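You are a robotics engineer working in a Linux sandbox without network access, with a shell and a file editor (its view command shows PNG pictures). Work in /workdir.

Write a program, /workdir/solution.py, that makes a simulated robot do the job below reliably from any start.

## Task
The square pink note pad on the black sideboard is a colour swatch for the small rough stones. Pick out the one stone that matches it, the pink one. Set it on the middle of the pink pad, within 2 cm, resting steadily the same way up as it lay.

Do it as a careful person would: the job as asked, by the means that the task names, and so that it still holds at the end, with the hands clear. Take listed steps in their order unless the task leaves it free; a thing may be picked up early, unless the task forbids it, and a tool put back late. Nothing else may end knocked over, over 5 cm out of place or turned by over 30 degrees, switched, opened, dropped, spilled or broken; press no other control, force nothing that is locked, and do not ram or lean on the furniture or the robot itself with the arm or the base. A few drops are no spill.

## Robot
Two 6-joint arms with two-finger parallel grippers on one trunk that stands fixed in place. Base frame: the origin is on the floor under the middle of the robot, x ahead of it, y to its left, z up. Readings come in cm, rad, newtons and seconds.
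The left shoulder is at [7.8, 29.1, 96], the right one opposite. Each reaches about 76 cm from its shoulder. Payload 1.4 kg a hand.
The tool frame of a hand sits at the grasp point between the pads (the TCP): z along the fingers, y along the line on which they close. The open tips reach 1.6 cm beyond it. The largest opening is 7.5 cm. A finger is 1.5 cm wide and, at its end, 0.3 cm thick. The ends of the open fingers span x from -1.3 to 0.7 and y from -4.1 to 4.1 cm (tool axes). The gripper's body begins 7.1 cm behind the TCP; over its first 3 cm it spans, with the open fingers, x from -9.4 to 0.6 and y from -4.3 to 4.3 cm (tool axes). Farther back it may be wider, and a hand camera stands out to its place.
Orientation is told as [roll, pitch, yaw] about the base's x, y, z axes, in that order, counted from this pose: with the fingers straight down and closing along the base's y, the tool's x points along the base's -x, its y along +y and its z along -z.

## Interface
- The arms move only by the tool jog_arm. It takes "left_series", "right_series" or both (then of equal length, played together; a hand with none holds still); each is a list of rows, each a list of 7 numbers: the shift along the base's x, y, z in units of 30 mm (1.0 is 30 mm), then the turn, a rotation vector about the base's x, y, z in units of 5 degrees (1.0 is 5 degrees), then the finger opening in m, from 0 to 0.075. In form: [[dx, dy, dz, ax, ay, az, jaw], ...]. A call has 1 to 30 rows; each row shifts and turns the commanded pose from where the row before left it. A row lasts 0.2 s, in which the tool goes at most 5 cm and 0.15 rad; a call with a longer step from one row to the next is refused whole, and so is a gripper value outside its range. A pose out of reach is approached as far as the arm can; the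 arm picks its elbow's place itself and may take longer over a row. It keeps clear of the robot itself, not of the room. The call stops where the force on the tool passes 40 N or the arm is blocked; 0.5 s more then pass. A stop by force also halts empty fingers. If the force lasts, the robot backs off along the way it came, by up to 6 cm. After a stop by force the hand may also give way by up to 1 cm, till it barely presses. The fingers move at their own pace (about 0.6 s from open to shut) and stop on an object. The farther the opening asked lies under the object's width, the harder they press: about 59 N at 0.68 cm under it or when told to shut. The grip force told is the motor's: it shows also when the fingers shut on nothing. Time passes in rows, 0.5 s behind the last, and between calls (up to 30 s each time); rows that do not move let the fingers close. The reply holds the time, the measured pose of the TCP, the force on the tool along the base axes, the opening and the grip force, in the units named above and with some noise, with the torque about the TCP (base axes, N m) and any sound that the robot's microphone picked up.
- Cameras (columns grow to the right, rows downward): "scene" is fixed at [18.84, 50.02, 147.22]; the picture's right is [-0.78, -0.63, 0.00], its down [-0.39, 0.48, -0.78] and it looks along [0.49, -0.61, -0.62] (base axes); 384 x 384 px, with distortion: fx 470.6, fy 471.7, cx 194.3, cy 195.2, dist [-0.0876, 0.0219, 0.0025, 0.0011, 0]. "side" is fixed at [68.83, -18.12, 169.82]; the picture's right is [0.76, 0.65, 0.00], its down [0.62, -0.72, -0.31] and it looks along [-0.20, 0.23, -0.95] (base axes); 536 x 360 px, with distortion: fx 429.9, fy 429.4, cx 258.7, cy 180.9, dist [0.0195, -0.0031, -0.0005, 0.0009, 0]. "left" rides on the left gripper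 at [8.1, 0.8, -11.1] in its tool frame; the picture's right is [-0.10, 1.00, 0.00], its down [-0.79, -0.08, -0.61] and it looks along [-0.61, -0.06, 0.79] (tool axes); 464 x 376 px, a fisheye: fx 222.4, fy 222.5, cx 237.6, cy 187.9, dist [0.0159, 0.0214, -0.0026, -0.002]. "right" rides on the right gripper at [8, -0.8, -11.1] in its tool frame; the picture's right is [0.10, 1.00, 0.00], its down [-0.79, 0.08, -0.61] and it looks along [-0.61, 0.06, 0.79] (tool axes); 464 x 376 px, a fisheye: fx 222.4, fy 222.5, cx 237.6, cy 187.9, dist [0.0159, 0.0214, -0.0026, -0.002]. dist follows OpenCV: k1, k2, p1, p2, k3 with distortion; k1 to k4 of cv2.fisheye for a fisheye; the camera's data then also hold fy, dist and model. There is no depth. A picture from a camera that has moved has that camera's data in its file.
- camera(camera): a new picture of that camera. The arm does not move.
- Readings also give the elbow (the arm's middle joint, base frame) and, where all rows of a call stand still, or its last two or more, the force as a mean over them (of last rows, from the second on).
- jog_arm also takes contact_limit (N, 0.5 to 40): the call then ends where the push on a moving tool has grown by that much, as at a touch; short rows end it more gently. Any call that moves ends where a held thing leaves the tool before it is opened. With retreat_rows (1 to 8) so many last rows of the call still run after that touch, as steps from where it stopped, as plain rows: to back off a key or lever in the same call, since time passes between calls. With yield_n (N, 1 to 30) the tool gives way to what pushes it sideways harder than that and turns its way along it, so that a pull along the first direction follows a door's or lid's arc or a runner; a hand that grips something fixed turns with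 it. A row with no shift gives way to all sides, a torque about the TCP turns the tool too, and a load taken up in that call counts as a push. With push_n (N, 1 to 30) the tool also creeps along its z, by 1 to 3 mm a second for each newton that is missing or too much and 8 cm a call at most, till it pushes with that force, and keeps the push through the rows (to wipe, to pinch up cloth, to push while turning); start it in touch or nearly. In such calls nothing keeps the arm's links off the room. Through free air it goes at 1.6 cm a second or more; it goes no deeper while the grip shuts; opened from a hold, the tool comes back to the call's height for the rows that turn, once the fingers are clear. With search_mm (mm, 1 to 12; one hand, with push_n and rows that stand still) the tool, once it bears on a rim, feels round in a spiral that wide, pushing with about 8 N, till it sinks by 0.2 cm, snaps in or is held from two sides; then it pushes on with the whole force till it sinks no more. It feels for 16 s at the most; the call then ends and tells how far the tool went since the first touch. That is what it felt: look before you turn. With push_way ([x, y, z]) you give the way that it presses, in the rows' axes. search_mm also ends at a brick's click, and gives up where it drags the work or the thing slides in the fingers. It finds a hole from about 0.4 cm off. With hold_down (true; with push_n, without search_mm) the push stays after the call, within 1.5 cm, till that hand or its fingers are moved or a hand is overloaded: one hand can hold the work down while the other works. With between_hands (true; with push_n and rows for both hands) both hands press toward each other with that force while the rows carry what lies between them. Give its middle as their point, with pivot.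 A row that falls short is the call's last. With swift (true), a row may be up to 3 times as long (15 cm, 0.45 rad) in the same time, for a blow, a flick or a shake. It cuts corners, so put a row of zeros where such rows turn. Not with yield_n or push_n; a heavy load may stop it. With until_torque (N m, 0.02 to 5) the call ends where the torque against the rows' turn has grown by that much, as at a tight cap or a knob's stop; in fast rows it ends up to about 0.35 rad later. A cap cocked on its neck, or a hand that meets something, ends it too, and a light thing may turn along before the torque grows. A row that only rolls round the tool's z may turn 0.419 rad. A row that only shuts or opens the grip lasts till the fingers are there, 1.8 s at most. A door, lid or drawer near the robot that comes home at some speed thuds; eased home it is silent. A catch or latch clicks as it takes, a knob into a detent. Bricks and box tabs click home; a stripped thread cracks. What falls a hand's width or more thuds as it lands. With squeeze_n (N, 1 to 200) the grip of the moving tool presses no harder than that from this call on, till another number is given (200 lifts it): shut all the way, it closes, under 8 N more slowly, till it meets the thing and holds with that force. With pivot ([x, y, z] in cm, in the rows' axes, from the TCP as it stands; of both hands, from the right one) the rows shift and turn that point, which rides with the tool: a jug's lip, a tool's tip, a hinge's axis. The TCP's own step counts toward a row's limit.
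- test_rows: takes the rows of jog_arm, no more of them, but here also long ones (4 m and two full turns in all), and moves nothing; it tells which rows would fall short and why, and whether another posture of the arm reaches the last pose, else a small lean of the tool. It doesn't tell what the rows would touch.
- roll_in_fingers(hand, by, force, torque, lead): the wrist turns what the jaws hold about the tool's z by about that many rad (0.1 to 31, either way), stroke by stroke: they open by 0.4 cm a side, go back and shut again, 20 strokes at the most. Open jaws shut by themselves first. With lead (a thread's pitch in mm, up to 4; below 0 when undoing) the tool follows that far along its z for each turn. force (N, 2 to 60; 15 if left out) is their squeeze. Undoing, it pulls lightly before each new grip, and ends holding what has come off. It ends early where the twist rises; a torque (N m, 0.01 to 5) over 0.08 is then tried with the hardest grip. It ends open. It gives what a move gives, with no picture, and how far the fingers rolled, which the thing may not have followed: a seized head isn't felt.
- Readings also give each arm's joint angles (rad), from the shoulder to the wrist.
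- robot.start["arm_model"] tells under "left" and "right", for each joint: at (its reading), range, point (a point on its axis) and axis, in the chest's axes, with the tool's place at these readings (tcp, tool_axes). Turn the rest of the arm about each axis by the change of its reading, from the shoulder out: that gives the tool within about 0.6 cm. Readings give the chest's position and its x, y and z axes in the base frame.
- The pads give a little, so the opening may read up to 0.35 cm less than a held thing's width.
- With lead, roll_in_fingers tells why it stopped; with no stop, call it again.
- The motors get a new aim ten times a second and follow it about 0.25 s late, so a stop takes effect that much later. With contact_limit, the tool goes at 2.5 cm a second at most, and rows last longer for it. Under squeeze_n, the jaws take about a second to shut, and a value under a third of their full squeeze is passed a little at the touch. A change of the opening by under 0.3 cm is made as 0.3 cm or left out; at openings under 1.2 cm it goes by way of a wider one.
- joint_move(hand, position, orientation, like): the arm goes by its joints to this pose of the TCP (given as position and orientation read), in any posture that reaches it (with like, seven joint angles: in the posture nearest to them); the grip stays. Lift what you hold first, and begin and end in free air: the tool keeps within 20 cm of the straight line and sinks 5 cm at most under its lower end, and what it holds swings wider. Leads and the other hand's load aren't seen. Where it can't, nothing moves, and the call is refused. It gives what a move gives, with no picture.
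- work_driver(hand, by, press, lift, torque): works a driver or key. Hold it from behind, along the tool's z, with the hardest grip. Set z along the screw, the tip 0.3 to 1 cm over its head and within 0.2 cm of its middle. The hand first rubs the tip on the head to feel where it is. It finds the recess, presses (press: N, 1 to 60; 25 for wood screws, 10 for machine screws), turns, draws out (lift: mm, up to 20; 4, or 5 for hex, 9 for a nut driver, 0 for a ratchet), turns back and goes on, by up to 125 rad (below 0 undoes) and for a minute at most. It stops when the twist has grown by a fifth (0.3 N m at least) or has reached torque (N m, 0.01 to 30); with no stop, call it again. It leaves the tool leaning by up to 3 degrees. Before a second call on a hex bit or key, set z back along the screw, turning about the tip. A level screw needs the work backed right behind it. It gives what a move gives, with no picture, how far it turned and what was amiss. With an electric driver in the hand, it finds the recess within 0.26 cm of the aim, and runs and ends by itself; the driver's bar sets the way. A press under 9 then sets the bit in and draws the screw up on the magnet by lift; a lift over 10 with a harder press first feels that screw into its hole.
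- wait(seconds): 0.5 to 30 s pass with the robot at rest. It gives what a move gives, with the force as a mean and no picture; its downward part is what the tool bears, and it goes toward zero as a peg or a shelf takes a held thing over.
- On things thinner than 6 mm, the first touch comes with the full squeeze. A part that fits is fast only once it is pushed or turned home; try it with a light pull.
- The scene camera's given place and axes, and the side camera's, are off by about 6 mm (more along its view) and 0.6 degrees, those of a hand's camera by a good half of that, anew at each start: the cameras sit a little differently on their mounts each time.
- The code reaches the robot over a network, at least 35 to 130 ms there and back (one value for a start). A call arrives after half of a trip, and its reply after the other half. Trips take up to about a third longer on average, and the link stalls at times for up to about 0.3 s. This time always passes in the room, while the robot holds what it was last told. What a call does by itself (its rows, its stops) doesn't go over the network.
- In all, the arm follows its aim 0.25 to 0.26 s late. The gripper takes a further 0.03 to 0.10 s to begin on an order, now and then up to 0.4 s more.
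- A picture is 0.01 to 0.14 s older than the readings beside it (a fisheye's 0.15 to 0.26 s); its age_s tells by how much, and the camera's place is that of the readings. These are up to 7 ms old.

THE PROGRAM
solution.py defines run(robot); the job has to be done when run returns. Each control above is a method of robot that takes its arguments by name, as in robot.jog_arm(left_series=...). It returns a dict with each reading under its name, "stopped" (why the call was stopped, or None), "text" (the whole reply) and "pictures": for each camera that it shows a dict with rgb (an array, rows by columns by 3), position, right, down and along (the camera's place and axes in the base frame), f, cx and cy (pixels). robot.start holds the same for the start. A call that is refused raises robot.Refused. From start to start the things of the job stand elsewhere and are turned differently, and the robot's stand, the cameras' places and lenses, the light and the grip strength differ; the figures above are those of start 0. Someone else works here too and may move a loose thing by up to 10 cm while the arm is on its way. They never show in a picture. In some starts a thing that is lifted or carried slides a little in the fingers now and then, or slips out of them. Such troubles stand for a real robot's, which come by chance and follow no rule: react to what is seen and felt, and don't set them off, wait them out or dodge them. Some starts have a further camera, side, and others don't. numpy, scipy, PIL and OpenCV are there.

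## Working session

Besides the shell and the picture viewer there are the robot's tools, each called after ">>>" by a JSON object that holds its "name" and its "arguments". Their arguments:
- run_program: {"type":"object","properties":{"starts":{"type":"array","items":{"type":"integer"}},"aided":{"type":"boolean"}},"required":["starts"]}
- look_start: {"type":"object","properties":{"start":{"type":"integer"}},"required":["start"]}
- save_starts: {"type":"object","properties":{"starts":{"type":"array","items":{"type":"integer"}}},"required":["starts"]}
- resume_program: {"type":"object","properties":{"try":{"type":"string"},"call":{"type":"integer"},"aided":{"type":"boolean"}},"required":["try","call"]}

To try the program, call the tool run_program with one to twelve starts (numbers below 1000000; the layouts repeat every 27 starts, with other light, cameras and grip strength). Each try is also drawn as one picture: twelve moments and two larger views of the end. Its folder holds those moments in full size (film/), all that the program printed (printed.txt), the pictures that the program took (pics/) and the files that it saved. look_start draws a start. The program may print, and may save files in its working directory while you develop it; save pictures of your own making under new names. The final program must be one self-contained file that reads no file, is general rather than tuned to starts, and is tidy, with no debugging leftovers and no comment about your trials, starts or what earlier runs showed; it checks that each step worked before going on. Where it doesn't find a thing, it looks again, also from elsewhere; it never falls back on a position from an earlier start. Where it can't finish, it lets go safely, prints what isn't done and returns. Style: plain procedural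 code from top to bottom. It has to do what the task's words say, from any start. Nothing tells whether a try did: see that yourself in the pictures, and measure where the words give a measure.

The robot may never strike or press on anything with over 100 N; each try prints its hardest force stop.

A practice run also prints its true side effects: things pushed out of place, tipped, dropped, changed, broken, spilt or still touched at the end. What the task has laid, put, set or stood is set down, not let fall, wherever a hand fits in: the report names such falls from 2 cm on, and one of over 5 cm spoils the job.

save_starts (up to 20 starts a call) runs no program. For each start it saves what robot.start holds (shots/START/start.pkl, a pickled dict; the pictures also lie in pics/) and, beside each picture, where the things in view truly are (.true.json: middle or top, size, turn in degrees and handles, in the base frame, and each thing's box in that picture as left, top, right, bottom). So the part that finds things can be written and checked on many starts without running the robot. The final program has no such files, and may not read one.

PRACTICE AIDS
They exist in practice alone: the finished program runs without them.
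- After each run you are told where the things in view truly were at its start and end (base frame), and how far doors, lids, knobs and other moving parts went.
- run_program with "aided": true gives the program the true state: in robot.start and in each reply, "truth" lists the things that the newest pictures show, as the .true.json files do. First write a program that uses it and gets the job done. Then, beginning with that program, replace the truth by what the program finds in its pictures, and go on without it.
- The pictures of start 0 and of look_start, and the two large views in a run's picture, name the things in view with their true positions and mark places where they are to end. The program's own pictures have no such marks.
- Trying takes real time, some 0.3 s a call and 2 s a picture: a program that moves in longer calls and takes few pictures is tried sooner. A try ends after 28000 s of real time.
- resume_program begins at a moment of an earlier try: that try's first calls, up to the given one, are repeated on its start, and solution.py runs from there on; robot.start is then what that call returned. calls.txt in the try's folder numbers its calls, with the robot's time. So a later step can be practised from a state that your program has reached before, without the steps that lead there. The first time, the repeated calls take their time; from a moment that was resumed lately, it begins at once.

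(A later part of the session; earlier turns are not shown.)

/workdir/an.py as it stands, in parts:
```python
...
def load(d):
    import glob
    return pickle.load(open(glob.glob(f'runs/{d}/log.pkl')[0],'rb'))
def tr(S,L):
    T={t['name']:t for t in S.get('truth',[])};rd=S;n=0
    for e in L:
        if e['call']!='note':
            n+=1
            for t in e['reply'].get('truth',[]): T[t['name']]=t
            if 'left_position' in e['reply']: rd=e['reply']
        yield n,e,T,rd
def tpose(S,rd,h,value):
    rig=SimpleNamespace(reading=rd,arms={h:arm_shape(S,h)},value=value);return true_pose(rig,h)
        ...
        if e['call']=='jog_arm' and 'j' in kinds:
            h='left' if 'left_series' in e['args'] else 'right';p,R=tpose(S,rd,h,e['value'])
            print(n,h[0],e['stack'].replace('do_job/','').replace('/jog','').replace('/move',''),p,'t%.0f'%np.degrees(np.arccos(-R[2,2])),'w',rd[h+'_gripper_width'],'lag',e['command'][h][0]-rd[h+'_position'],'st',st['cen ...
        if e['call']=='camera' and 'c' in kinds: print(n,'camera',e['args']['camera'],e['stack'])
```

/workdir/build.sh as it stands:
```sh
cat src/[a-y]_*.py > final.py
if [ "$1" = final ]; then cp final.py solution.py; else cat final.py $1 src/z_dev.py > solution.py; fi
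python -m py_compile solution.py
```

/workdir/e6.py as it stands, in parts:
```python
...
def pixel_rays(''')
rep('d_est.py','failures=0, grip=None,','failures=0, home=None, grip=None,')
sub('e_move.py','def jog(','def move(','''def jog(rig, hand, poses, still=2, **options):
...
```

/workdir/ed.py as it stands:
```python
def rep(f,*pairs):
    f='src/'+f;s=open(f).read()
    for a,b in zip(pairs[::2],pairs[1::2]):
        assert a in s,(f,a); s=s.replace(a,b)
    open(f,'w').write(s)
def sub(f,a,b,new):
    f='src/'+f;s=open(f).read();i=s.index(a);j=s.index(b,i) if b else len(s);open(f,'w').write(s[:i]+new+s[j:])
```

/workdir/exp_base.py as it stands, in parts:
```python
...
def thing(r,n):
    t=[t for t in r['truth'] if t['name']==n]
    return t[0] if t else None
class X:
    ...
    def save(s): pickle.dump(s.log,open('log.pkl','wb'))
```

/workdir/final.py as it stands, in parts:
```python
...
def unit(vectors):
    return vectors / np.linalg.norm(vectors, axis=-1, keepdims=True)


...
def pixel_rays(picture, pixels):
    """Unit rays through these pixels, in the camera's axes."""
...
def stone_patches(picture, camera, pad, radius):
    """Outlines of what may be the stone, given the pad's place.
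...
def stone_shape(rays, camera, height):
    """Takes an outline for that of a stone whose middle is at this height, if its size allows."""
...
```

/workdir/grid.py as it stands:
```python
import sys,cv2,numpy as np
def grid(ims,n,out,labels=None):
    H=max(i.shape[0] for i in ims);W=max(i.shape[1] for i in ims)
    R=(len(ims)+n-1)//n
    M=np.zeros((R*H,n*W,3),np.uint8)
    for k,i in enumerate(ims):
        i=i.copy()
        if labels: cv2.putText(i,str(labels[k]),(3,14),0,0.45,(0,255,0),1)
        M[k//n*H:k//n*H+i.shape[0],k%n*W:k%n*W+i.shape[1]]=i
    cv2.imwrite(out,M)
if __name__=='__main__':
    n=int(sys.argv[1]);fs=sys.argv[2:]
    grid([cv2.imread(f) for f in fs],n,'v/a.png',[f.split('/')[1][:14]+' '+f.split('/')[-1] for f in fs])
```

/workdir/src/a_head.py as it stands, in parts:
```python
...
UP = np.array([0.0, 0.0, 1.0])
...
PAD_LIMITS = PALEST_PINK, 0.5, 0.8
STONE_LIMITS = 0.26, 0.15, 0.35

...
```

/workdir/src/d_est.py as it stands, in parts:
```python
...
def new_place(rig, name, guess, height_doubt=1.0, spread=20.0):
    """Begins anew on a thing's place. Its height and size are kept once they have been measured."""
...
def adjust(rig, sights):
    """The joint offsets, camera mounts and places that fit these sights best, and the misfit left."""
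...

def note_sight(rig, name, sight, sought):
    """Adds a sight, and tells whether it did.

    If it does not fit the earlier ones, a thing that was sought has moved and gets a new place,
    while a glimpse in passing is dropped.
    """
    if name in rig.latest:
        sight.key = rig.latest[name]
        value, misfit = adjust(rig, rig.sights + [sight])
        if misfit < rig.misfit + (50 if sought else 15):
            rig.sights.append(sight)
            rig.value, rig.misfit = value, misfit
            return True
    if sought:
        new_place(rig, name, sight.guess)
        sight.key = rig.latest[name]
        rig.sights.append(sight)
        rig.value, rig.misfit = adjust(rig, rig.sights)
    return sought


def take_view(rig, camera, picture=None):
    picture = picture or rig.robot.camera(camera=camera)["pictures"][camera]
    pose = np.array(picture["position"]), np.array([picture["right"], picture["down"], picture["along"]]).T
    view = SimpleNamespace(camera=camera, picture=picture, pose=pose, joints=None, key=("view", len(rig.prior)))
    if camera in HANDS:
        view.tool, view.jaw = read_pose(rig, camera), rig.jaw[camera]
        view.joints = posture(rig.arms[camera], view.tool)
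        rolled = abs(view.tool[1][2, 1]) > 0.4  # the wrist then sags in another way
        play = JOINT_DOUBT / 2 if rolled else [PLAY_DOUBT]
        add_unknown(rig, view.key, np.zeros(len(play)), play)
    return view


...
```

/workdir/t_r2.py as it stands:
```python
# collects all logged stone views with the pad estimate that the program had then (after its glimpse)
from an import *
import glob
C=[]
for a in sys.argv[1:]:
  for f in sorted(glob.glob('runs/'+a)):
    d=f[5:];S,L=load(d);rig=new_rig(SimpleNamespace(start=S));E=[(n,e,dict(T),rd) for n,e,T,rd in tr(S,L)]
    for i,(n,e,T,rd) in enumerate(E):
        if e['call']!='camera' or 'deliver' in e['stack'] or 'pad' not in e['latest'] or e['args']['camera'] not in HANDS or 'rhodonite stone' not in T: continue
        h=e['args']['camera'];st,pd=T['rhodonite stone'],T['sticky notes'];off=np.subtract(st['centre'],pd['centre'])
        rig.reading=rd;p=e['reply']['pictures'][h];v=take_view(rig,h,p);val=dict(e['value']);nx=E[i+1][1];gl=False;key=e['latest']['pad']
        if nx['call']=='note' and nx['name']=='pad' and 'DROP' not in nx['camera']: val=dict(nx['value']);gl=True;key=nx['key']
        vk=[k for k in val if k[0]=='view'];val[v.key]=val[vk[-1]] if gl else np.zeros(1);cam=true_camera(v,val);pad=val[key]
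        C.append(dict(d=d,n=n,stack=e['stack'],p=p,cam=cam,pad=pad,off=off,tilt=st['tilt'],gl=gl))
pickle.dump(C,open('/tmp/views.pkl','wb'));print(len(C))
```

```bash
cd /workdir && export OMP_NUM_THREADS=1 OPENBLAS_NUM_THREADS=1; ls runs/*/log.pkl | cut -d/ -f2 | cut -c1-3 | uniq -c | tail -12; sed -i "s/    d=f\[5:\];S,L=load(d);/    if not glob.glob(f+'\/log.pkl'): continue\n    d=f[5:];S,L=load(d);/" t_r2.py; python t_r2.py '02[5-9]*' '03[12]*'; cat > t_b.py <<'E'
from an import *
import an
from multiprocessing import Pool
C=[c for c in pickle.load(open('/tmp/views.pkl','rb')) if np.linalg.norm(c['off'][:2])>4.8]
B=[.15,.25,.32,.4,.5]
def one(i):
    c=C[i];X=c['pad'][:3]+c['off']-[0,0,.6];out=[]
    w=unit((X-c['cam'][0])[:2])
    for b in B:
        an.STONE_LIMITS=(.26,b,.35)
        S=[s for s in (stone_shape(pixel_rays(c['p'],px),c['cam'],X[2]) for px in an.stone_patches(c['p'],c['cam'],c['pad'],1.45)) if s]
        S=[s for s in S if np.linalg.norm(s.guess-X)<4]
        out.append([(S[0].guess-X)[:2]@w,S[0].radius,S[0].width] if S else [np.nan]*3)
    return out
if __name__=='__main__':
    R=np.array(Pool(2).map(one,range(len(C))));np.save('/tmp/b.npy',R)
    z=np.array([c['off'][2] for c in C]);np.set_printoptions(precision=2)
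    for nm,m in (('top',z<.75),('dish',(z>.9)&(z<1.3))):
        print(nm,m.sum())
        for j,b in enumerate(B):
            r=R[m,j];print('  ',b,'none',np.isnan(r[:,0]).sum(),'along',np.nanpercentile(r[:,0],[10,50,90]),'radius',np.nanpercentile(r[:,1],[10,50,90]),'width',np.nanpercentile(r[:,2],[10,50,90]),'vs .15',np.nanpercentile(r[:,0]-R[m,0,0],[50,90,99]))
E
time python t_b.py
```

```text
     12 021
      3 022
      3 023
      3 024
      8 025
      5 026
      8 027
     12 028
      5 029
      8 030
      8 031
      3 032
1383
top 134
   0.15 none 42 along [-0.66  0.07  1.28] radius [1.30 1.51 1.78] width [2.75 3.16 3.61] vs .15 [0.00 0.00 0.00]
   0.25 none 40 along [-0.61  0.32  1.36] radius [1.30 1.50 1.70] width [2.75 3.19 3.64] vs .15 [0.01 0.63 1.42]
   0.32 none 40 along [-0.56  0.40  1.48] radius [1.29 1.49 1.63] width [2.78 3.19 3.63] vs .15 [0.02 0.91 1.55]
   0.4 none 40 along [-0.58  0.50  1.64] radius [1.28 1.47 1.59] width [2.82 3.15 3.56] vs .15 [0.07 1.05 1.75]
   0.5 none 41 along [-0.60  0.58  1.74] radius [1.23 1.43 1.57] width [2.76 3.06 3.56] vs .15 [0.20 1.14 2.02]
dish 455
   0.15 none 45 along [-0.82 -0.17  0.76] radius [1.31 1.45 1.59] width [2.68 2.91 3.14] vs .15 [0.00 0.00 0.00]
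   0.25 none 45 along [-0.84 -0.18  0.76] radius [1.31 1.44 1.59] width [2.68 2.91 3.14] vs .15 [0.00 0.01 0.06]
   0.32 none 44 along [-0.82 -0.18  0.77] radius [1.30 1.43 1.58] width [2.67 2.91 3.14] vs .15 [0.00 0.04 0.15]
   0.4 none 44 along [-0.78 -0.13  0.80] radius [1.28 1.41 1.57] width [2.67 2.91 3.14] vs .15 [0.03 0.12 0.31]
   0.5 none 44 along [-0.67 -0.03  0.91] radius [1.24 1.37 1.52] width [2.65 2.90 3.12] vs .15 [0.11 0.35 0.52]
real	4m40.269s
user	8m51.755s
sys	0m17.234s
```

```bash
cd /workdir && export OMP_NUM_THREADS=1 OPENBLAS_NUM_THREADS=1; sed -i 's/STONE_LIMITS = 0.26, 0.15, 0.35/STONE_LIMITS = 0.26, 0.35, 0.35/' src/a_head.py; sh build.sh; F='s/transfer\/f\///; s/measure\/measure/m/; s/ dq.*//; s/lag \[[^]]*\]//'; python an.py 032_start85 nj 250 368 | grep -v "f/touch_down \[" | grep -v "measure \[" | grep -v "search \["| grep -v "let_go" | sed "$F" | sed 's/ do_job\// /; s/.take_view//' | cut -c1-110
```

```text
261    right ('pad', 63) dm 0.9 err [-1.4  0.0 -1.1] [7.4]
261    right ('stone', 64) dm 0.0 err [-1.3  0.1 -1.2] []
263    right ('pad', 63) dm 0.9 err [-1.4  0.1 -1.1] [7.4]
263    right ('stone', 64) dm 0.0 err [-1.3  0.1 -1.2] []
265    right ('stone', 64) dm 0.8 err [-1.3  0.1 -1.2] []
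267    right ('stone', 64) dm 1.4 err [-1.2  0.2 -1.3] []
269    right ('stone', 70) dm 0.0 err [ 1.2  1.8 -1.3] []
271    right ('stone', 70) dm 12.8 err [-4.5  1.0  1.3] []
273    right ('stone', 70) dm 13.2 err [-4.7  0.8  1.4] []
275    right ('stone', 70) dm 36.7 err [-2.3  0.6 -0.3] []
276 r pick/f/touch_down/settle [56.0 -5.8 86.2] t60 w 5.94  st [58.9, -6.3, 84.0] 0  
288 r pick/set_jaw [56.1 -5.9 83.5] t58 w 0.0  st [59.6, -4.7, 84.0] 0  
289 r pick/set_jaw [56.0 -5.9 83.5] t58 w 5.97  st [59.6, -4.7, 84.0] 0  
293    right ('pad', 74) dm 3.3 err [-1.3  0.3 -1.1] [7.4]
293    right ('stone', 75) dm 0.0 err [-1.5  0.3 -1.2] []
295    right ('stone', 75) dm 0.4 err [-1.5  0.3 -1.2] []
297    right ('stone', 75) dm 4.8 err [-1.6  0.2 -0.8] []
299    right ('stone', 75) dm 1.8 err [-1.4  0.3 -1.1] []
301    right ('stone', 75) dm 0.7 err [-1.3  0.3 -1.2] []
302 r pick/f/touch_down/settle [57.7 -4.5 85.3] t60 w 5.97  st [59.6, -4.7, 84.0] 0  
303 r pick/f/touch_down/settle [57.7 -4.7 85.6] t60 w 5.97  st [59.6, -4.7, 84.0] 0  
317 r pick/set_jaw [57.6 -4.7 83.5] t59 w 1.54  st [61.2, -4.2, 84.0] 0 stopped in row 1 (right hand): the hel
318 r pick/set_jaw [57.6 -4.7 83.5] t59 w 5.97  st [61.3, -4.3, 84.0] 0  
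321    right DROP ('pad', 81) dm 0.0 err [-1.8  0.4 -1.1] [7.4]
321    right ('stone', 82) dm 0.0 err [-1.4  0.2 -1.2] []
323    right ('pad', 81) dm 5.3 err [-1.6  0.3 -1.1] [7.4]
323    right ('stone', 82) dm 0.2 err [-1.5  0.3 -1.2] []
325    right ('stone', 82) dm 0.5 err [-1.4  0.3 -1.1] []
327    right ('stone', 82) dm 0.4 err [-1.4  0.4 -1.2] []
329    right ('stone', 82) dm 0.2 err [-1.3  0.3 -1.2] []
330 r pick/f/touch_down/settle [59.5 -4.0 85.6] t60 w 5.97  st [61.3, -4.3, 84.0] 0  
340 r pick/set_jaw [59.5 -3.9 83.5] t59 w 3.16  st [61.1, -4.2, 84.0] 0  
341 r deliver/rise/settle [60.1 -3.6 87.5] t63 w 1.91  st [61.6, -4.0, 84.0] 0 stopped in row 5 (right hand): 
345    right DROP ('pad', 88) dm 0.0 err [-1.3  0.4 -1.1] [7.4]
345    right ('stone', 89) dm 0.0 err [-1.5  0.3 -1.2] []
347    right DROP ('pad', 88) dm 0.0 err [-1.3  0.4 -1.1] [7.4]
347    right ('stone', 89) dm 0.4 err [-1.4  0.4 -1.3] []
349    right ('stone', 89) dm 0.6 err [-1.4  0.3 -1.2] []
351    right ('stone', 89) dm 0.3 err [-1.3  0.4 -1.3] []
353    right ('stone', 89) dm 0.0 err [-1.3  0.4 -1.3] []
354 r pick/f/touch_down/settle [60.0 -3.8 85.5] t60 w 6.03  st [61.6, -4.0, 84.0] 0  
363 r pick/set_jaw [59.7 -3.9 83.5] t59 w 3.02  st [61.6, -4.2, 84.0] 0  
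364 r deliver/rise/settle [60.2 -3.7 87.7] t63 w 3.02  st [62.1, -4.0, 88.2] 4  
365 r deliver/settle [59.8 -7.1 87.5] t49 w 3.02  st [61.4, -7.3, 87.9] 9  
366    right ('pad', 88) dm 0.5 err [-1.2  0.5 -1.1] [7.4]
367 r deliver/f/touch_down/settle [59.5 -7.2 85.1] t59 w 2.99  st [61.5, -7.4, 85.6] 2  
368 r deliver/f/touch_down/settle [59.5 -7.2 85.7] t59 w 2.99  st [61.4, -7.4, 86.2] 2  
```

```bash
cd /workdir && export OMP_NUM_THREADS=1 OPENBLAS_NUM_THREADS=1; python pv2.py 3 1.05 032_start85:267,269,271,275,299,301 | cut -c1-100; python an.py 032_start85 j 303 317 | sed 's/lag \[[^]]*\]//' | cut -c1-110
```

```text
267 0 (array([57.9, -6.0, 82.8]), np.float64(1.47)) pad [59.5 -7.0 81.9]
269 0 None pad [59.5 -7.0 81.9]
269 1 (array([60.2, -4.5, 82.7]), np.float64(1.07)) pad [59.5 -7.0 81.9]
271 0 (array([57.7, -5.8, 82.7]), np.float64(1.49)) pad [59.5 -7.0 81.9]
275 0 (array([54.1, -7.4, 85.4]), np.float64(1.12)) pad [59.6 -7.0 81.9]
275 1 None pad [59.6 -7.0 81.9]
299 0 (array([57.5, -4.4, 83.2]), np.float64(1.4)) pad [59.7 -6.9 81.9]
299 1 None pad [59.7 -6.9 81.9]
299 2 (array([57.5, -4.4, 83.2]), np.float64(1.41)) pad [59.7 -6.9 81.9]
301 0 (array([58.0, -4.6, 82.9]), np.float64(1.42)) pad [59.7 -6.9 81.9]
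301 1 (array([58.0, -4.6, 82.9]), np.float64(1.42)) pad [59.7 -6.9 81.9]
301 2 None pad [59.7 -6.9 81.9]
303 r transfer/f/pick/f/touch_down/settle [57.7 -4.7 85.6] t60 w 5.97  st [59.6, -4.7, 84.0] 0  
304 r transfer/f/pick/f/touch_down [57.7 -4.7 85.5] t60 w 5.97  st [59.6, -4.7, 84.0] 0  
305 r transfer/f/pick/f/touch_down [57.7 -4.7 85.5] t60 w 5.97  st [59.6, -4.7, 84.0] 0  
306 r transfer/f/pick/f/touch_down [57.7 -4.7 85.5] t60 w 5.97  st [59.6, -4.7, 84.0] 0  
307 r transfer/f/pick/f/touch_down [57.7 -4.7 85.4] t60 w 5.97  st [59.6, -4.7, 84.0] 0  
308 r transfer/f/pick/f/touch_down [57.6 -4.7 84.7] t59 w 5.97  st [59.6, -4.7, 84.0] 0  
309 r transfer/f/pick/f/touch_down [57.5 -4.8 84.5] t59 w 5.97  st [59.6, -4.7, 84.0] 0  
310 r transfer/f/pick/f/touch_down [57.4 -4.9 83.9] t58 w 5.97  st [59.6, -4.7, 84.0] 0  
311 r transfer/f/pick/f/touch_down [57.3 -4.9 83.6] t58 w 5.97  st [59.6, -4.7, 84.0] 0  
312 r transfer/f/pick/f/touch_down [57.3 -4.9 83.4] t58 w 5.97  st [59.6, -4.7, 84.0] 0  
313 r transfer/f/pick/f/touch_down [57.4 -4.8 83.4] t59 w 5.97  st [59.6, -4.7, 84.0] 0  
314 r transfer/f/pick/f/touch_down [57.7 -4.8 83.4] t59 w 5.97  st [59.6, -4.7, 84.0] 0  
315 r transfer/f/pick/f/touch_down [57.8 -4.7 83.4] t59 w 5.97  st [59.6, -4.7, 84.0] 0  
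316 r transfer/f/pick/f/touch_down [57.7 -4.7 83.5] t59 w 5.97  st [59.6, -4.7, 84.0] 0  
317 r transfer/f/pick/set_jaw [57.6 -4.7 83.5] t59 w 1.54  st [61.2, -4.2, 84.0] 0 stopped in row 1 (right han
```

View /workdir/v/a.png

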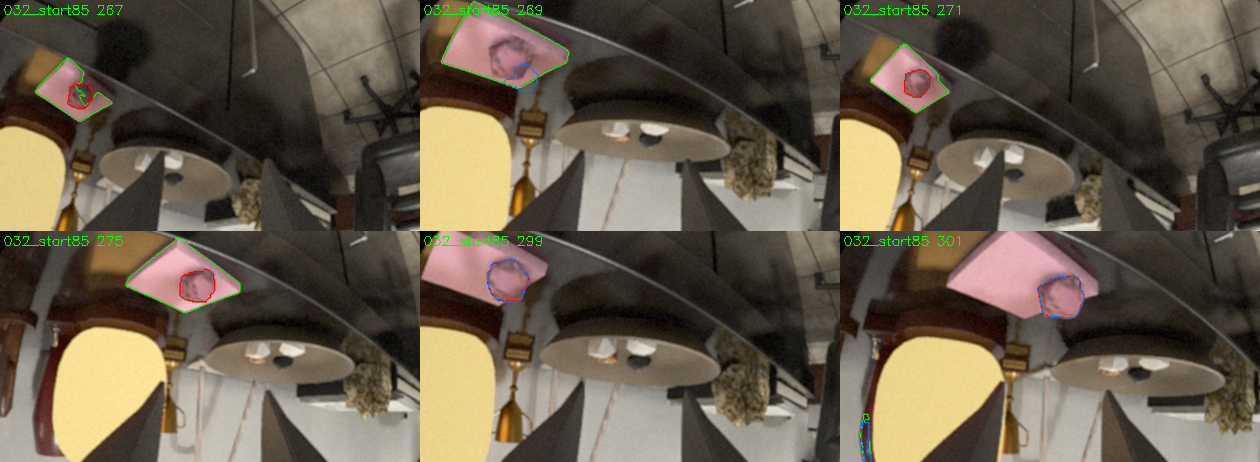

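```bash
cd /workdir && cat > e8.py <<'E'
from ed import *
sub('d_est.py','def note_sight(','def take_view(','''def note_sight(rig, name, sight, sought):
    """Adds a sight, and tells whether it counts as one of the thing.

    One that does not fit the earlier ones is dropped. If the thing was sought, and not just glimpsed
    in passing, it is then taken to have moved and gets a new place, to be measured anew.
    """
    if name not in rig.latest:
        new_place(rig, name, sight.guess)
    sight.key = rig.latest[name]
    value, misfit = adjust(rig, rig.sights + [sight])
    if misfit < rig.misfit + (50 if sought else 15):
        rig.sights.append(sight)
        rig.value, rig.misfit = value, misfit
        return True
    if sought:
        new_place(rig, name, sight.guess)
    return sought


''')
E
python e8.py && sh build.sh x_drop.py
```

```text
(no output)
```

>>> {"name": "run_program", "arguments": {"starts": [54,56,57,60,62,70,74,77,80,91], "aided": true}}

```text
start 54: the program ran to its end; ended at 84 s after 43 calls; force stops 0; side effects: rhodonite on the floor; rhodonite was dropped, not set down; picture: runs/033_start54/film.png
truly, at the start (base frame, cm): rhodonite stone middle [66.4, 16.1, 83.5], turned -144.0 degrees; sticky notes middle [62.3, -16.8, 82.5], turned -86.0 degrees; malachite stone middle [59.5, -30.0, 82.9], turned -90.0 degrees; coral piece middle [63.4, 31.3, 86.8], turned -90.0 degrees; table flag middle [66.5, -35.7, 105.5], turned 40.0 degrees
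truly, at the end (base frame, cm): rhodonite stone middle [24.8, 2.8, 1.0], turned 165.0 degrees; sticky notes middle [62.3, -16.8, 82.5], turned -86.0 degrees; malachite stone middle [59.5, -30.0, 82.9], turned -90.0 degrees; coral piece middle [63.4, 31.3, 86.8], turned -90.0 degrees; table flag middle [66.5, -35.7, 105.5], turned 40.0 degrees; pyrite cluster middle [62.8, -42.5, 83.9], turned -90.0 degrees; small pot middle [60.5, -53.0, 85.1], turned -90.0 degrees
truly, parts that move: salt lamp switch turns from 0 (shut) to 50 (open) degrees: 50 at the start, 50 to 50 on the way, 50 at the end; black sideboard top drawer slides from 0 (shut) to 280 (open) mm: 0 at the start, 0 to 0 on the way, 0 at the end
l off 32.4
; l down 0.0; LET FALL 0; UNDELIVERED LOST; Not done: the pink stone is not set on the pad as asked; the stone is not to be seen

start 56: the program ran to its end; ended at 264 s after 135 calls; force stops 0; side effects: none; picture: runs/033_start56/film.png
truly, at the start (base frame, cm): rhodonite stone middle [66.4, 11.1, 83.5], turned -144.0 degrees; sticky notes middle [61.9, -13.7, 82.5], turned -160.0 degrees; coral piece middle [63.4, 26.3, 86.8], turned -90.0 degrees; quartz stone middle [64.7, 6.1, 83.5], turned -72.0 degrees; malachite stone middle [59.5, -35.0, 82.9], turned -90.0 degrees; stone dish middle [69.0, 7.5, 83.9], turned -90.0 degrees; quartz stone middle [69.0, 3.0, 83.7], turned 0.0 degrees
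truly, at the end (base frame, cm): rhodonite stone middle [59.7, -14.9, 84.0], turned -44.0 degrees; sticky notes middle [61.0, -14.8, 82.5], turned -155.0 degrees; malachite stone middle [59.5, -35.0, 82.9], turned -90.0 degrees; coral piece middle [63.4, 26.3, 86.8], turned -90.0 degrees; table flag middle [66.5, -40.7, 105.5], turned 40.0 degrees; pyrite cluster middle [62.8, -47.5, 83.9], turned -90.0 degrees
truly, parts that move: black sideboard top drawer slides from 0 (shut) to 280 (open) mm: 0 at the start, 0 to 0 on the way, 0 at the end; salt lamp switch turns from 0 (shut) to 50 (open) degrees: 50 at the start, 50 to 50 on the way, 50 at the end
l off 26.0
; l down 0.1; LET FALL 1; UNDELIVERED LOST; l off 5.2
; r off 5.1
; yaw 40; r down -0.1; r down 0.1; r off 2.0
; T121 like 0.51; r down -0.0; turn; r down -0.4; r off 1.2
; T0 like 0.92;

start 57: the program ran to its end; ended at 942 s after 326 calls; force stops 0; side effects: sticky notes was pushed out of place; picture: runs/033_start57/film.png
truly, at the start (base frame, cm): rhodonite stone middle [66.4, 16.1, 83.5], turned -144.0 degrees; sticky notes middle [60.2, -9.5, 82.5], turned 42.0 degrees; quartz stone middle [64.7, 11.1, 83.5], turned -72.0 degrees; coral piece middle [63.4, 31.3, 86.8], turned -90.0 degrees; stone dish middle [69.0, 12.5, 83.9], turned -90.0 degrees; quartz stone middle [69.0, 8.0, 83.7], turned 0.0 degrees; malachite stone middle [59.5, -30.0, 82.9], turned -90.0 degrees
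truly, at the end (base frame, cm): rhodonite stone middle [72.1, -0.6, 83.0], turned -5.0 degrees; sticky notes middle [65.4, -6.4, 82.5], turned 16.0 degrees; malachite stone middle [59.5, -30.0, 82.9], turned -90.0 degrees; coral piece middle [63.4, 31.3, 86.8], turned -90.0 degrees; table flag middle [66.5, -35.7, 105.5], turned 40.0 degrees; pyrite cluster middle [62.8, -42.5, 83.9], turned -90.0 degrees
truly, parts that move: salt lamp switch turns from 0 (shut) to 50 (open) degrees: 50 at the start, 50 to 50 on the way, 50 at the end; black sideboard top drawer slides from 0 (shut) to 280 (open) mm: 0 at the start, 0 to 0 on the way, 0 at the end
l off 26.8
; l down 0.3; LET FALL 4; UNDELIVERED LOST; l off 10.9
; r off 10.8
; yaw 35; r down 0.0; NO GRIP; r off 11.7
; yaw 0; r down -0.2; NO GRIP; r off 12.8
; yaw 16; r down -0.4; UNDELIVERED LOST; r off 8.3
; yaw 0; SEARCHED stone; MOVED stone [-4.83 -3.55  0.  ] t 245.4; SEARCHED stone; MOVED stone [3.52 0.47 0.  ] t 266.7; SEARCHED stone; SEARCHED stone; r down -1.2; NO GRIP; r off 12.0
; yaw 0; SEARCHED stone; r down inf; NO GRIP; MOVED pad [3.48 1.19 0.  ] t 388.6; r off 11.4
; yaw 0; SEARCHED stone; SEARCHED stone; MOVED stone [-6.99 -6.35  0.  ] t 439.2; SEARCHED stone; r down inf; NO GRIP; MOVED pad [0.86 2.03 0.  ] t 509.2; r off 9.2
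; yaw 0; SEARCHED stone; SEARCHED stone; r down inf; NO GRIP; r off 9.1
; yaw 0; MOVED stone [ 1.05 -3.42  0.  ] t 614.9; r down inf; NO GRIP; r off 9.8
; SEARCHED stone; SEARCHED stone; l off 9.0
; yaw 0; SEARCHED stone; l down inf; NO GRIP; SEARCHED stone; SEARCHED stone; SEARCHED stone; SEARCHED stone; SEARCHED stone; Not done: the pink stone is not set on the pad as asked; the stone cannot be made out well enough

start 60: the program ran to its end; ended at 394 s after 181 calls; force stops 0; side effects: none; picture: runs/033_start60/film.png
truly, at the start (base frame, cm): rhodonite stone middle [66.4, 6.1, 83.5], turned -144.0 degrees; sticky notes middle [59.9, -17.1, 82.5], turned -35.0 degrees; coral piece middle [63.4, 21.3, 86.8], turned -90.0 degrees
truly, at the end (base frame, cm): rhodonite stone middle [59.5, -17.6, 84.0], turned -1.0 degrees; sticky notes middle [59.9, -17.2, 82.5], turned -35.0 degrees; malachite stone middle [59.5, -40.0, 82.9], turned -90.0 degrees; coral piece middle [63.4, 21.3, 86.8], turned -90.0 degrees; table flag middle [66.5, -45.7, 105.5], turned 40.0 degrees
truly, parts that move: salt lamp switch turns from 0 (shut) to 50 (open) degrees: 50 at the start, 50 to 50 on the way, 50 at the end; black sideboard top drawer slides from 0 (shut) to 280 (open) mm: 0 at the start, 0 to 0 on the way, 0 at the end
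l off 24.4
; l down -0.1; UNDELIVERED LOST; l off 23.9
; T0 like 0.97; l down 0.0; LET FALL 0; UNDELIVERED LOST; l off 7.9
; r off 8.0
; yaw 40; r down -0.0; r down 0.2; r off 1.6
; T118 like 0.54; r down 0.0; UNDELIVERED LOST; r off 3.1
; T117 like 0.59; r down 0.0; turn; r down -0.3; r off 0.9
; T0 like 0.90;

start 62: the program ran to its end; ended at 216 s after 111 calls; force stops 0; side effects: none; picture: runs/033_start62/film.png
truly, at the start (base frame, cm): rhodonite stone middle [51.4, 16.1, 83.5], turned -144.0 degrees; sticky notes middle [48.0, -11.8, 82.5], turned 16.0 degrees; coral piece middle [48.4, 31.3, 86.8], turned -90.0 degrees; malachite stone middle [44.5, -30.0, 82.9], turned -90.0 degrees; quartz stone middle [49.7, 11.1, 83.5], turned -72.0 degrees; pile of bulletins middle [58.9, 51.2, 86.3], turned -93.0 degrees; salt lamp middle [61.0, -12.5, 92.2], turned -90.0 degrees; table flag middle [51.5, -35.7, 105.5], turned 40.0 degrees; quartz stone middle [54.0, 8.0, 83.7], turned 0.0 degrees; document folder middle [59.0, 51.0, 83.7], turned -88.0 degrees; stone dish middle [54.0, 12.5, 83.9], turned -90.0 degrees; agate stone middle [58.3, 11.1, 83.4], turned 72.0 degrees; pyrite cluster middle [47.9, -42.5, 83.9], turned -90.0 degrees; obsidian stone middle [56.6, 16.1, 83.6], turned 144.0 degrees
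truly, at the end (base frame, cm): rhodonite stone middle [47.4, -11.8, 84.0], turned 163.0 degrees; sticky notes middle [48.0, -11.8, 82.5], turned 16.0 degrees; malachite stone middle [44.5, -30.0, 82.9], turned -90.0 degrees; table flag middle [51.5, -35.7, 105.5], turned 40.0 degrees; coral piece middle [48.4, 31.3, 86.8], turned -90.0 degrees; pyrite cluster middle [47.9, -42.5, 83.9], turned -90.0 degrees; small pot middle [45.5, -53.0, 85.1], turned -90.0 degrees; quartz stone middle [49.7, 11.1, 83.5], turned -72.0 degrees; table flag middle [53.5, -51.2, 105.5], turned 40.0 degrees; stone dish middle [54.0, 12.5, 83.9], turned -90.0 degrees; obsidian stone middle [56.6, 16.1, 83.6], turned 144.0 degrees; quartz stone middle [54.0, 8.0, 83.7], turned 0.0 degrees; salt lamp middle [61.0, -12.5, 92.2], turned -90.0 degrees; cactus carving middle [65.0, -28.0, 89.5], turned -30.0 degrees; agate stone middle [58.3, 11.1, 83.4], turned 72.0 degrees; pile of bulletins middle [58.9, 51.2, 86.3], turned -93.0 degrees
truly, parts that move: salt lamp switch turns from 0 (shut) to 50 (open) degrees: 50 at the start, 50 to 50 on the way, 50 at the end; black sideboard top drawer slides from 0 (shut) to 280 (open) mm: 0 at the start, 0 to 0 on the way, 0 at the end
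l off 26.9
; l down -0.5; LET FALL 3; UNDELIVERED LOST; l off 10.7
; r off 10.7
; yaw 40; r down 0.0; NO GRIP; r off 10.3
; yaw 0; r down 0.2; r down -0.1; r off 0.6
; T0 like 0.74;

start 70: the program ran to its end; ended at 179 s after 88 calls; force stops 0; side effects: none; picture: runs/033_start70/film.png
truly, at the start (base frame, cm): rhodonite stone middle [61.4, 16.1, 83.5], turned -144.0 degrees; sticky notes middle [55.6, -6.3, 82.5], turned 87.0 degrees; coral piece middle [58.4, 31.3, 86.8], turned -90.0 degrees; quartz stone middle [59.7, 11.1, 83.5], turned -72.0 degrees; stone dish middle [64.0, 12.5, 83.9], turned -90.0 degrees; malachite stone middle [54.5, -30.0, 82.9], turned -90.0 degrees; quartz stone middle [64.0, 8.0, 83.7], turned 0.0 degrees; obsidian stone middle [66.6, 16.1, 83.6], turned 144.0 degrees; agate stone middle [68.3, 11.1, 83.4], turned 72.0 degrees
truly, at the end (base frame, cm): rhodonite stone middle [55.8, -6.4, 84.0], turned -178.0 degrees; sticky notes middle [55.6, -6.3, 82.5], turned 87.0 degrees; malachite stone middle [54.5, -30.0, 82.9], turned -90.0 degrees; coral piece middle [58.4, 31.3, 86.8], turned -90.0 degrees; table flag middle [61.5, -35.7, 105.5], turned 40.0 degrees; pyrite cluster middle [57.8, -42.5, 83.9], turned -90.0 degrees; small pot middle [55.5, -53.0, 85.1], turned -90.0 degrees; quartz stone middle [59.7, 11.1, 83.5], turned -72.0 degrees; table flag middle [63.5, -51.2, 105.5], turned 40.0 degrees; stone dish middle [64.0, 12.5, 83.9], turned -90.0 degrees
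truly, parts that move: salt lamp switch turns from 0 (shut) to 50 (open) degrees: 50 at the start, 50 to 50 on the way, 50 at the end; black sideboard top drawer slides from 0 (shut) to 280 (open) mm: 0 at the start, 0 to 0 on the way, 0 at the end
l off 24.0
; l down 0.0; LET FALL 4; UNDELIVERED LOST; l off 13.8
; yaw 40; l down 0.0; l down -0.1; l off 0.2
; r off 0.4
; T0 like 0.87;

start 74: the program ran to its end; ended at 303 s after 148 calls; force stops 0; side effects: none; picture: runs/033_start74/film.png
truly, at the start (base frame, cm): rhodonite stone middle [66.4, 16.1, 83.5], turned -144.0 degrees; sticky notes middle [62.6, -6.6, 82.5], turned 98.0 degrees; quartz stone middle [64.7, 11.1, 83.5], turned -72.0 degrees; coral piece middle [63.4, 31.3, 86.8], turned -90.0 degrees; stone dish middle [69.0, 12.5, 83.9], turned -90.0 degrees; quartz stone middle [69.0, 8.0, 83.7], turned 0.0 degrees; malachite stone middle [59.5, -30.0, 82.9], turned -90.0 degrees
truly, at the end (base frame, cm): rhodonite stone middle [62.2, -8.0, 84.0], turned -17.0 degrees; sticky notes middle [63.0, -7.4, 82.5], turned 94.0 degrees; malachite stone middle [59.5, -30.0, 82.9], turned -90.0 degrees; coral piece middle [63.4, 31.3, 86.8], turned -90.0 degrees; table flag middle [66.5, -35.7, 105.5], turned 40.0 degrees; pyrite cluster middle [62.8, -42.5, 83.9], turned -90.0 degrees; small pot middle [60.5, -53.0, 85.1], turned -90.0 degrees
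truly, parts that move: salt lamp switch turns from 0 (shut) to 50 (open) degrees: 50 at the start, 50 to 50 on the way, 50 at the end; black sideboard top drawer slides from 0 (shut) to 280 (open) mm: 0 at the start, 0 to 0 on the way, 0 at the end
l off 23.3
; l down -0.0; LET FALL 1; UNDELIVERED LOST; l off 5.2
; r off 5.3
; yaw 40; r down 0.8; NO GRIP; r off 7.4
; yaw 0; r down -0.3; r down 0.1; r off 0.9
; T117 like 0.48; r down -0.3; turn; r down 0.3; r off 1.1
; T0 like 0.87;

start 77: the program ran to its end; ended at 116 s after 59 calls; force stops 0; side effects: rhodonite tipped; picture: runs/033_start77/film.png
truly, at the start (base frame, cm): rhodonite stone middle [66.4, 6.1, 83.5], turned -144.0 degrees; sticky notes middle [59.1, -18.1, 82.5], turned 179.0 degrees; coral piece middle [63.4, 21.3, 86.8], turned -90.0 degrees; quartz stone middle [64.7, 1.1, 83.5], turned -72.0 degrees; malachite stone middle [59.5, -40.0, 82.9], turned -90.0 degrees; stone dish middle [69.0, 2.5, 83.9], turned -90.0 degrees; quartz stone middle [69.0, -2.0, 83.7], turned 0.0 degrees
truly, at the end (base frame, cm): rhodonite stone middle [63.6, -8.2, 83.4], turned 168.0 degrees; sticky notes middle [59.1, -18.1, 82.5], turned 179.0 degrees; malachite stone middle [59.5, -40.0, 82.9], turned -90.0 degrees; coral piece middle [63.4, 21.3, 86.8], turned -90.0 degrees; table flag middle [66.5, -45.7, 105.5], turned 40.0 degrees
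truly, parts that move: black sideboard top drawer slides from 0 (shut) to 280 (open) mm: 0 at the start, 0 to 0 on the way, 0 at the end
l off 24.9
; l down -0.2; LET FALL 2; UNDELIVERED LOST; SEARCHED stone; SEARCHED stone; SEARCHED stone; SEARCHED stone; SEARCHED stone; Not done: the pink stone is not set on the pad as asked; the stone cannot be made out well enough

start 80: the program ran to its end; ended at 267 s after 135 calls; force stops 0; side effects: none; picture: runs/033_start80/film.png
truly, at the start (base frame, cm): rhodonite stone middle [66.4, 11.1, 83.5], turned -144.0 degrees; sticky notes middle [60.8, -17.0, 82.5], turned -52.0 degrees; malachite stone middle [59.5, -35.0, 82.9], turned -90.0 degrees; coral piece middle [63.4, 26.3, 86.8], turned -90.0 degrees; quartz stone middle [64.7, 6.1, 83.5], turned -72.0 degrees
truly, at the end (base frame, cm): rhodonite stone middle [60.6, -16.6, 84.0], turned -118.0 degrees; sticky notes middle [60.9, -16.9, 82.5], turned -52.0 degrees; malachite stone middle [59.5, -35.0, 82.9], turned -90.0 degrees; coral piece middle [63.4, 26.3, 86.8], turned -90.0 degrees; table flag middle [66.5, -40.7, 105.5], turned 40.0 degrees
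truly, parts that move: salt lamp switch turns from 0 (shut) to 50 (open) degrees: 50 at the start, 50 to 50 on the way, 50 at the end; black sideboard top drawer slides from 0 (shut) to 280 (open) mm: 0 at the start, 0 to 0 on the way, 0 at the end
l off 28.4
; l down -0.1; LET FALL 0; UNDELIVERED LOST; l off 9.3
; r off 9.2
; yaw 40; r down -0.3; r down -0.2; r off 0.6
; T118 like 0.53; r down -0.7; turn; r down -0.1; r off 0.4
; T0 like 0.91;

start 91: the program ran to its end; ended at 283 s after 142 calls; force stops 0; side effects: none; picture: runs/033_start91/film.png
truly, at the start (base frame, cm): rhodonite stone middle [66.4, 16.1, 83.5], turned -144.0 degrees; sticky notes middle [59.3, -15.8, 82.5], turned -18.0 degrees; coral piece middle [63.4, 31.3, 86.8], turned -90.0 degrees; malachite stone middle [59.5, -30.0, 82.9], turned -90.0 degrees
truly, at the end (base frame, cm): rhodonite stone middle [59.7, -16.0, 84.0], turned -178.0 degrees; sticky notes middle [59.5, -15.8, 82.5], turned -17.0 degrees; malachite stone middle [59.5, -30.0, 82.9], turned -90.0 degrees; coral piece middle [63.4, 31.3, 86.8], turned -90.0 degrees; table flag middle [66.5, -35.7, 105.5], turned 40.0 degrees; pyrite cluster middle [62.8, -42.5, 83.9], turned -90.0 degrees; small pot middle [60.5, -53.0, 85.1], turned -90.0 degrees
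truly, parts that move: black sideboard top drawer slides from 0 (shut) to 280 (open) mm: 0 at the start, 0 to 0 on the way, 0 at the end; salt lamp switch turns from 0 (shut) to 50 (open) degrees: 50 at the start, 50 to 50 on the way, 50 at the end
l off 32.7
; l down -0.3; LET FALL 4; UNDELIVERED LOST; l off 16.2
; r off 16.2
; yaw 28; r down 0.1; NO GRIP; r off 15.3
; yaw 0; r down 0.1; UNDELIVERED LOST; r off 12.6
; yaw 40; r down 0.1; r down -0.2; r off 0.3
; T0 like 0.87;
```

```bash
cd /workdir && export OMP_NUM_THREADS=1 OPENBLAS_NUM_THREADS=1; cat > t_g2.py <<'E'
# for each pick: stone estimate against tool before closing, and what the closing did
from an import *
import glob
for a in sys.argv[1:]:
  for f in sorted(glob.glob('runs/'+a+'/log.pkl')):
    d=f.split('/')[1];S,L=load(d);prev=None;pe=None
    for n,e,T,rd in tr(S,L):
        if e['call']!='jog_arm': continue
        h='left' if 'left_series' in e['args'] else 'right';st=T['rhodonite stone']
        if 'pick/set_jaw' in e['stack'] and e['args'][h+'_series'][-1][-1]==0:
            p,R=tpose(S,prev[0],h,e['value']);p2,_=tpose(S,rd,h,e['value']);X=e['value'][e['latest']['stone']];P=e['value'][e['latest']['pad']][:3]
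            fw=unit(R[:,2]*[1,1,0]);F=np.array([fw,np.cross(UP,fw),UP]);yaw=np.degrees(np.arctan2(fw[1],fw[0])-np.arctan2(p[1]-(30 if h=='left' else -30),p[0]-6))
            rel=(X-prev[1]['centre'])-(P-np.add(T['sticky notes']['centre'],[0,0,.5]))
            print(d[:3],d[9:],n,h[0],'z%.1f'%prev[1]['centre'][2],'T%d'%prev[1]['tilt'],'yaw%.0f'%yaw,'t%.0f'%np.degrees(np.arccos(-R[2,2])),'est-tcp',F@(X-p),'relerr',F@rel,'moved',F@np.subtract(st['centre'],prev[1]['centre']),'w',rd[h+'_gripper_width']) if (prev[1]['centre'][2]!=83.5 or h=='right') else 0
        prev=rd,st
E
python t_g2.py '03[123]*'
```

```text
031 28 59 r z83.0 T172 yaw41 t47 est-tcp [ 0.2  0.4 -0.2] relerr [-0.4  0.3  0.5] moved [-0.0 -0.1  0.0] w 2.95
031 28 105 r z84.0 T172 yaw0 t59 est-tcp [ 0.6 -0.1 -0.4] relerr [ 0.1 -0.3 -0.1] moved [ 0.0 -0.2  0.0] w 2.95
031 31 55 r z83.7 T118 yaw-0 t53 est-tcp [ 0.1 -0.2 -1.3] relerr [ 0.4 -0.0  0.2] moved [0.1 0.1 0.0] w 2.75
031 32 52 r z83.0 T0 yaw41 t46 est-tcp [ 0.9  0.2 -0.8] relerr [-1.3  0.3 -0.0] moved [ 0.5 -0.4  0.2] w 2.56
031 38 69 r z83.7 T14 yaw28 t50 est-tcp [ 0.1  0.2 -0.9] relerr [-0.1  0.2 -0.1] moved [0.1 0.1 0.0] w 2.92
031 38 94 r z83.6 T9 yaw0 t48 est-tcp [ 0.1 -0.4 -0.9] relerr [-0.2  0.1  0.1] moved [ 2.3  0.5 -0.1] w 0.0
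031 38 119 r z83.5 T0 yaw0 t49 est-tcp [ 0.6  0.0 -0.5] relerr [-0.3  0.1 -0.0] moved [ 0.0 -0.2  0.0] w 2.97
031 41 53 r z83.2 T118 yaw41 t46 est-tcp [ 0.7  0.2 -0.5] relerr [-0.2  0.3  0.1] moved [-0.1 -0.6  0.0] w 3.15
031 41 96 r z84.2 T118 yaw0 t59 est-tcp [ 0.7  0.0 -0.4] relerr [ 0.2 -0.1 -0.1] moved [ 0.1 -0.0  0.0] w 3.08
031 42 56 r z83.0 T0 yaw8 t47 est-tcp [ 0.6  0.2 -1.2] relerr [ 0.1 -0.3 -0.4] moved [ 0.1 -0.4  0.1] w 2.97
031 45 53 r z83.0 T0 yaw34 t50 est-tcp [ 0.4  0.5 -1.1] relerr [-0.2  0.1 -0.1] moved [ 0.0 -0.4  0.0] w 3.26
031 59 52 r z83.0 T0 yaw41 t48 est-tcp [ 0.3  0.4 -1.2] relerr [-0.2 -0.2 -0.2] moved [-0.0 -0.6  0.0] w 3.18
032 83 72 r z83.0 T0 yaw0 t50 est-tcp [ 0.9 -0.2 -0.7] relerr [-2.2 -0.0  1.5] moved [1.6 0.9 0.0] w 0.0
032 83 95 r z83.0 T0 yaw1 t46 est-tcp [ 0.7 -0.0 -1.0] relerr [-6.3  6.1  1.2] moved [0.0 0.0 0.0] w 0.0
032 85 54 l z83.8 T87 yaw0 t51 est-tcp [ 0.5  0.3 -0.7] relerr [ 0.2  0.4 -0.1] moved [ 0.1 -0.6  0.1] w 1.91
032 85 79 l z83.6 T117 yaw-0 t51 est-tcp [ 0.5  0.2 -1.1] relerr [-0.1  0.3  0.2] moved [-0.0 -0.5  0.0] w 2.7
032 85 160 r z83.0 T169 yaw40 t46 est-tcp [ 0.8  0.1 -0.9] relerr [-0.0  0.4  0.2] moved [ 1.2 -0.4  0.0] w 0.0
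032 85 190 r z83.0 T172 yaw-1 t46 est-tcp [ 0.6 -0.0 -1.0] relerr [-0.2  0.2  0.2] moved [ 0.1 -0.3  0.0] w 2.84
032 85 238 r z84.0 T169 yaw-1 t59 est-tcp [ 0.5 -0.1 -0.3] relerr [0.2 0.1 0.3] moved [ 0.1 -0.1  0.0] w 2.87
032 85 288 r z84.0 T0 yaw-1 t59 est-tcp [ 0.6 -0.0  0.2] relerr [-0.5  0.7  0.8] moved [1.3 1.2 0.0] w 0.0
032 85 317 r z84.0 T0 yaw-0 t59 est-tcp [ 0.6  0.0 -0.6] relerr [ 0.4 -0.3 -0.1] moved [ 1.7 -0.2  0.0] w 1.54
032 85 340 r z84.0 T0 yaw-0 t59 est-tcp [ 0.4 -0.2 -0.7] relerr [-0.0 -0.0 -0.1] moved [-0.1  0.2  0.0] w 3.16
032 85 363 r z84.0 T0 yaw-0 t59 est-tcp [ 0.7 -0.0 -0.7] relerr [ 0.1 -0.0 -0.2] moved [-0.1 -0.2  0.0] w 3.02
032 86 74 r z83.4 T39 yaw0 t51 est-tcp [ 0.6 -0.2 -0.3] relerr [-0.7  1.4  0.4] moved [ 1.0 -0.5  0.0] w 0.0
032 86 103 r z83.4 T59 yaw-0 t45 est-tcp [ 1.3 -0.0  0.3] relerr [ 0.5  1.1 -0.2] moved [0.0 0.0 0.0] w 2.49
032 86 149 r z84.4 T59 yaw0 t58 est-tcp [ 0.6 -0.1  0.2] relerr [-0.2  0.2 -0.1] moved [0.0 0.0 0.0] w 2.53
032 86 199 r z84.4 T93 yaw-0 t59 est-tcp [ 0.4 -0.2  0.1] relerr [-0.4 -0.1 -0.1] moved [-0.1  0.1  0.0] w 2.64
032 86 246 r z84.0 T172 yaw0 t58 est-tcp [ 0.6 -0.1  0.3] relerr [-1.0  0.2  0.7] moved [0.0 0.0 0.0] w 3.06
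033 56 59 r z83.1 T117 yaw40 t49 est-tcp [-0.3  0.9 -0.6] relerr [-1.8  0.7 -0.3] moved [ 0.3 -0.4  0.0] w 2.77
033 56 104 r z84.1 T121 yaw0 t60 est-tcp [ 0.5 -0.0 -0.7] relerr [-0.0 -0.1 -0.1] moved [ 0.0 -0.3  0.0] w 2.76
033 57 58 r z83.1 T117 yaw36 t46 est-tcp [ 0.8  0.1 -0.7] relerr [0.1 0.1 0.2] moved [0.5 0.4 0.1] w 2.92
033 57 82 r z83.1 T117 yaw-0 t46 est-tcp [ 0.8 -0.0 -0.5] relerr [0.1 0.1 0.2] moved [1.4 0.6 0.3] w 1.76
033 57 113 r z83.1 T117 yaw16 t45 est-tcp [ 1.0  0.1 -0.3] relerr [-0.4 -0.0  0.5] moved [0.7 0.3 0.4] w 1.76
033 57 163 r z83.0 T0 yaw-0 t46 est-tcp [ 0.7 -0.1  0.5] relerr [-10.1  -2.7   2.1] moved [0.0 0.0 0.0] w 0.0
033 60 81 r z83.2 T118 yaw40 t46 est-tcp [ 0.9  0.1 -0.7] relerr [0.0 0.1 0.1] moved [ 0.8 -0.1  0.0] w 2.58
033 60 129 r z84.2 T118 yaw-0 t59 est-tcp [ 0.4  0.1 -0.7] relerr [ 0.2 -0.2 -0.2] moved [-0.0 -0.1  0.0] w 2.92
033 60 153 r z84.1 T117 yaw-0 t59 est-tcp [ 0.5 -0.1 -0.7] relerr [ 0.0 -0.1 -0.2] moved [-0.0 -0.1  0.0] w 2.89
033 62 60 r z83.0 T0 yaw41 t46 est-tcp [ 0.8  0.2 -0.7] relerr [-0.0  0.1 -0.1] moved [ 0.0 -0.4  0.0] w 3.5
033 62 87 r z83.0 T0 yaw0 t45 est-tcp [ 0.7 -0.1 -0.9] relerr [ 0.3 -0.1 -0.2] moved [0.1 0.1 0.0] w 3.3
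033 70 57 l z83.0 T0 yaw42 t46 est-tcp [ 0.8  0.2 -0.7] relerr [-0.2  0.1  0.0] moved [ 0.0 -0.4  0.0] w 2.83
033 74 52 r z83.1 T117 yaw39 t49 est-tcp [-0.1  0.9 -1.5] relerr [-1.1  0.6  0.3] moved [1.4 0.1 0.0] w 1.06
033 74 75 r z83.1 T117 yaw0 t45 est-tcp [ 0.9  0.1 -0.4] relerr [-0.5 -0.0  0.7] moved [ 0.1 -0.2  0.0] w 2.7
033 74 122 r z84.1 T117 yaw0 t59 est-tcp [ 0.7 -0.0 -0.4] relerr [ 0.2  0.0 -0.0] moved [ 0.1 -0.1  0.0] w 2.75
033 80 63 r z83.2 T118 yaw41 t46 est-tcp [ 0.8  0.2 -0.4] relerr [0.1 0.1 0.3] moved [0.0 0.1 0.0] w 2.82
033 80 108 r z84.2 T118 yaw-0 t59 est-tcp [ 0.7 -0.2 -0.0] relerr [ 0.2 -0.1 -0.1] moved [0.1 0.4 0.0] w 2.79
033 91 60 r z83.0 T0 yaw29 t46 est-tcp [ 0.9  0.1 -0.8] relerr [ 0.1  0.1 -0.2] moved [ 0.6 -0.9  0.2] w 2.66
033 91 85 r z83.0 T0 yaw-0 t46 est-tcp [ 0.9 -0.2 -0.8] relerr [-0.0  0.2 -0.1] moved [ 0.0 -0.1  0.0] w 3.03
033 91 114 r z83.0 T0 yaw41 t46 est-tcp [ 0.8  0.2 -0.8] relerr [ 0.1  0.1 -0.1] moved [ 0.0 -0.8  0.0] w 2.96
```

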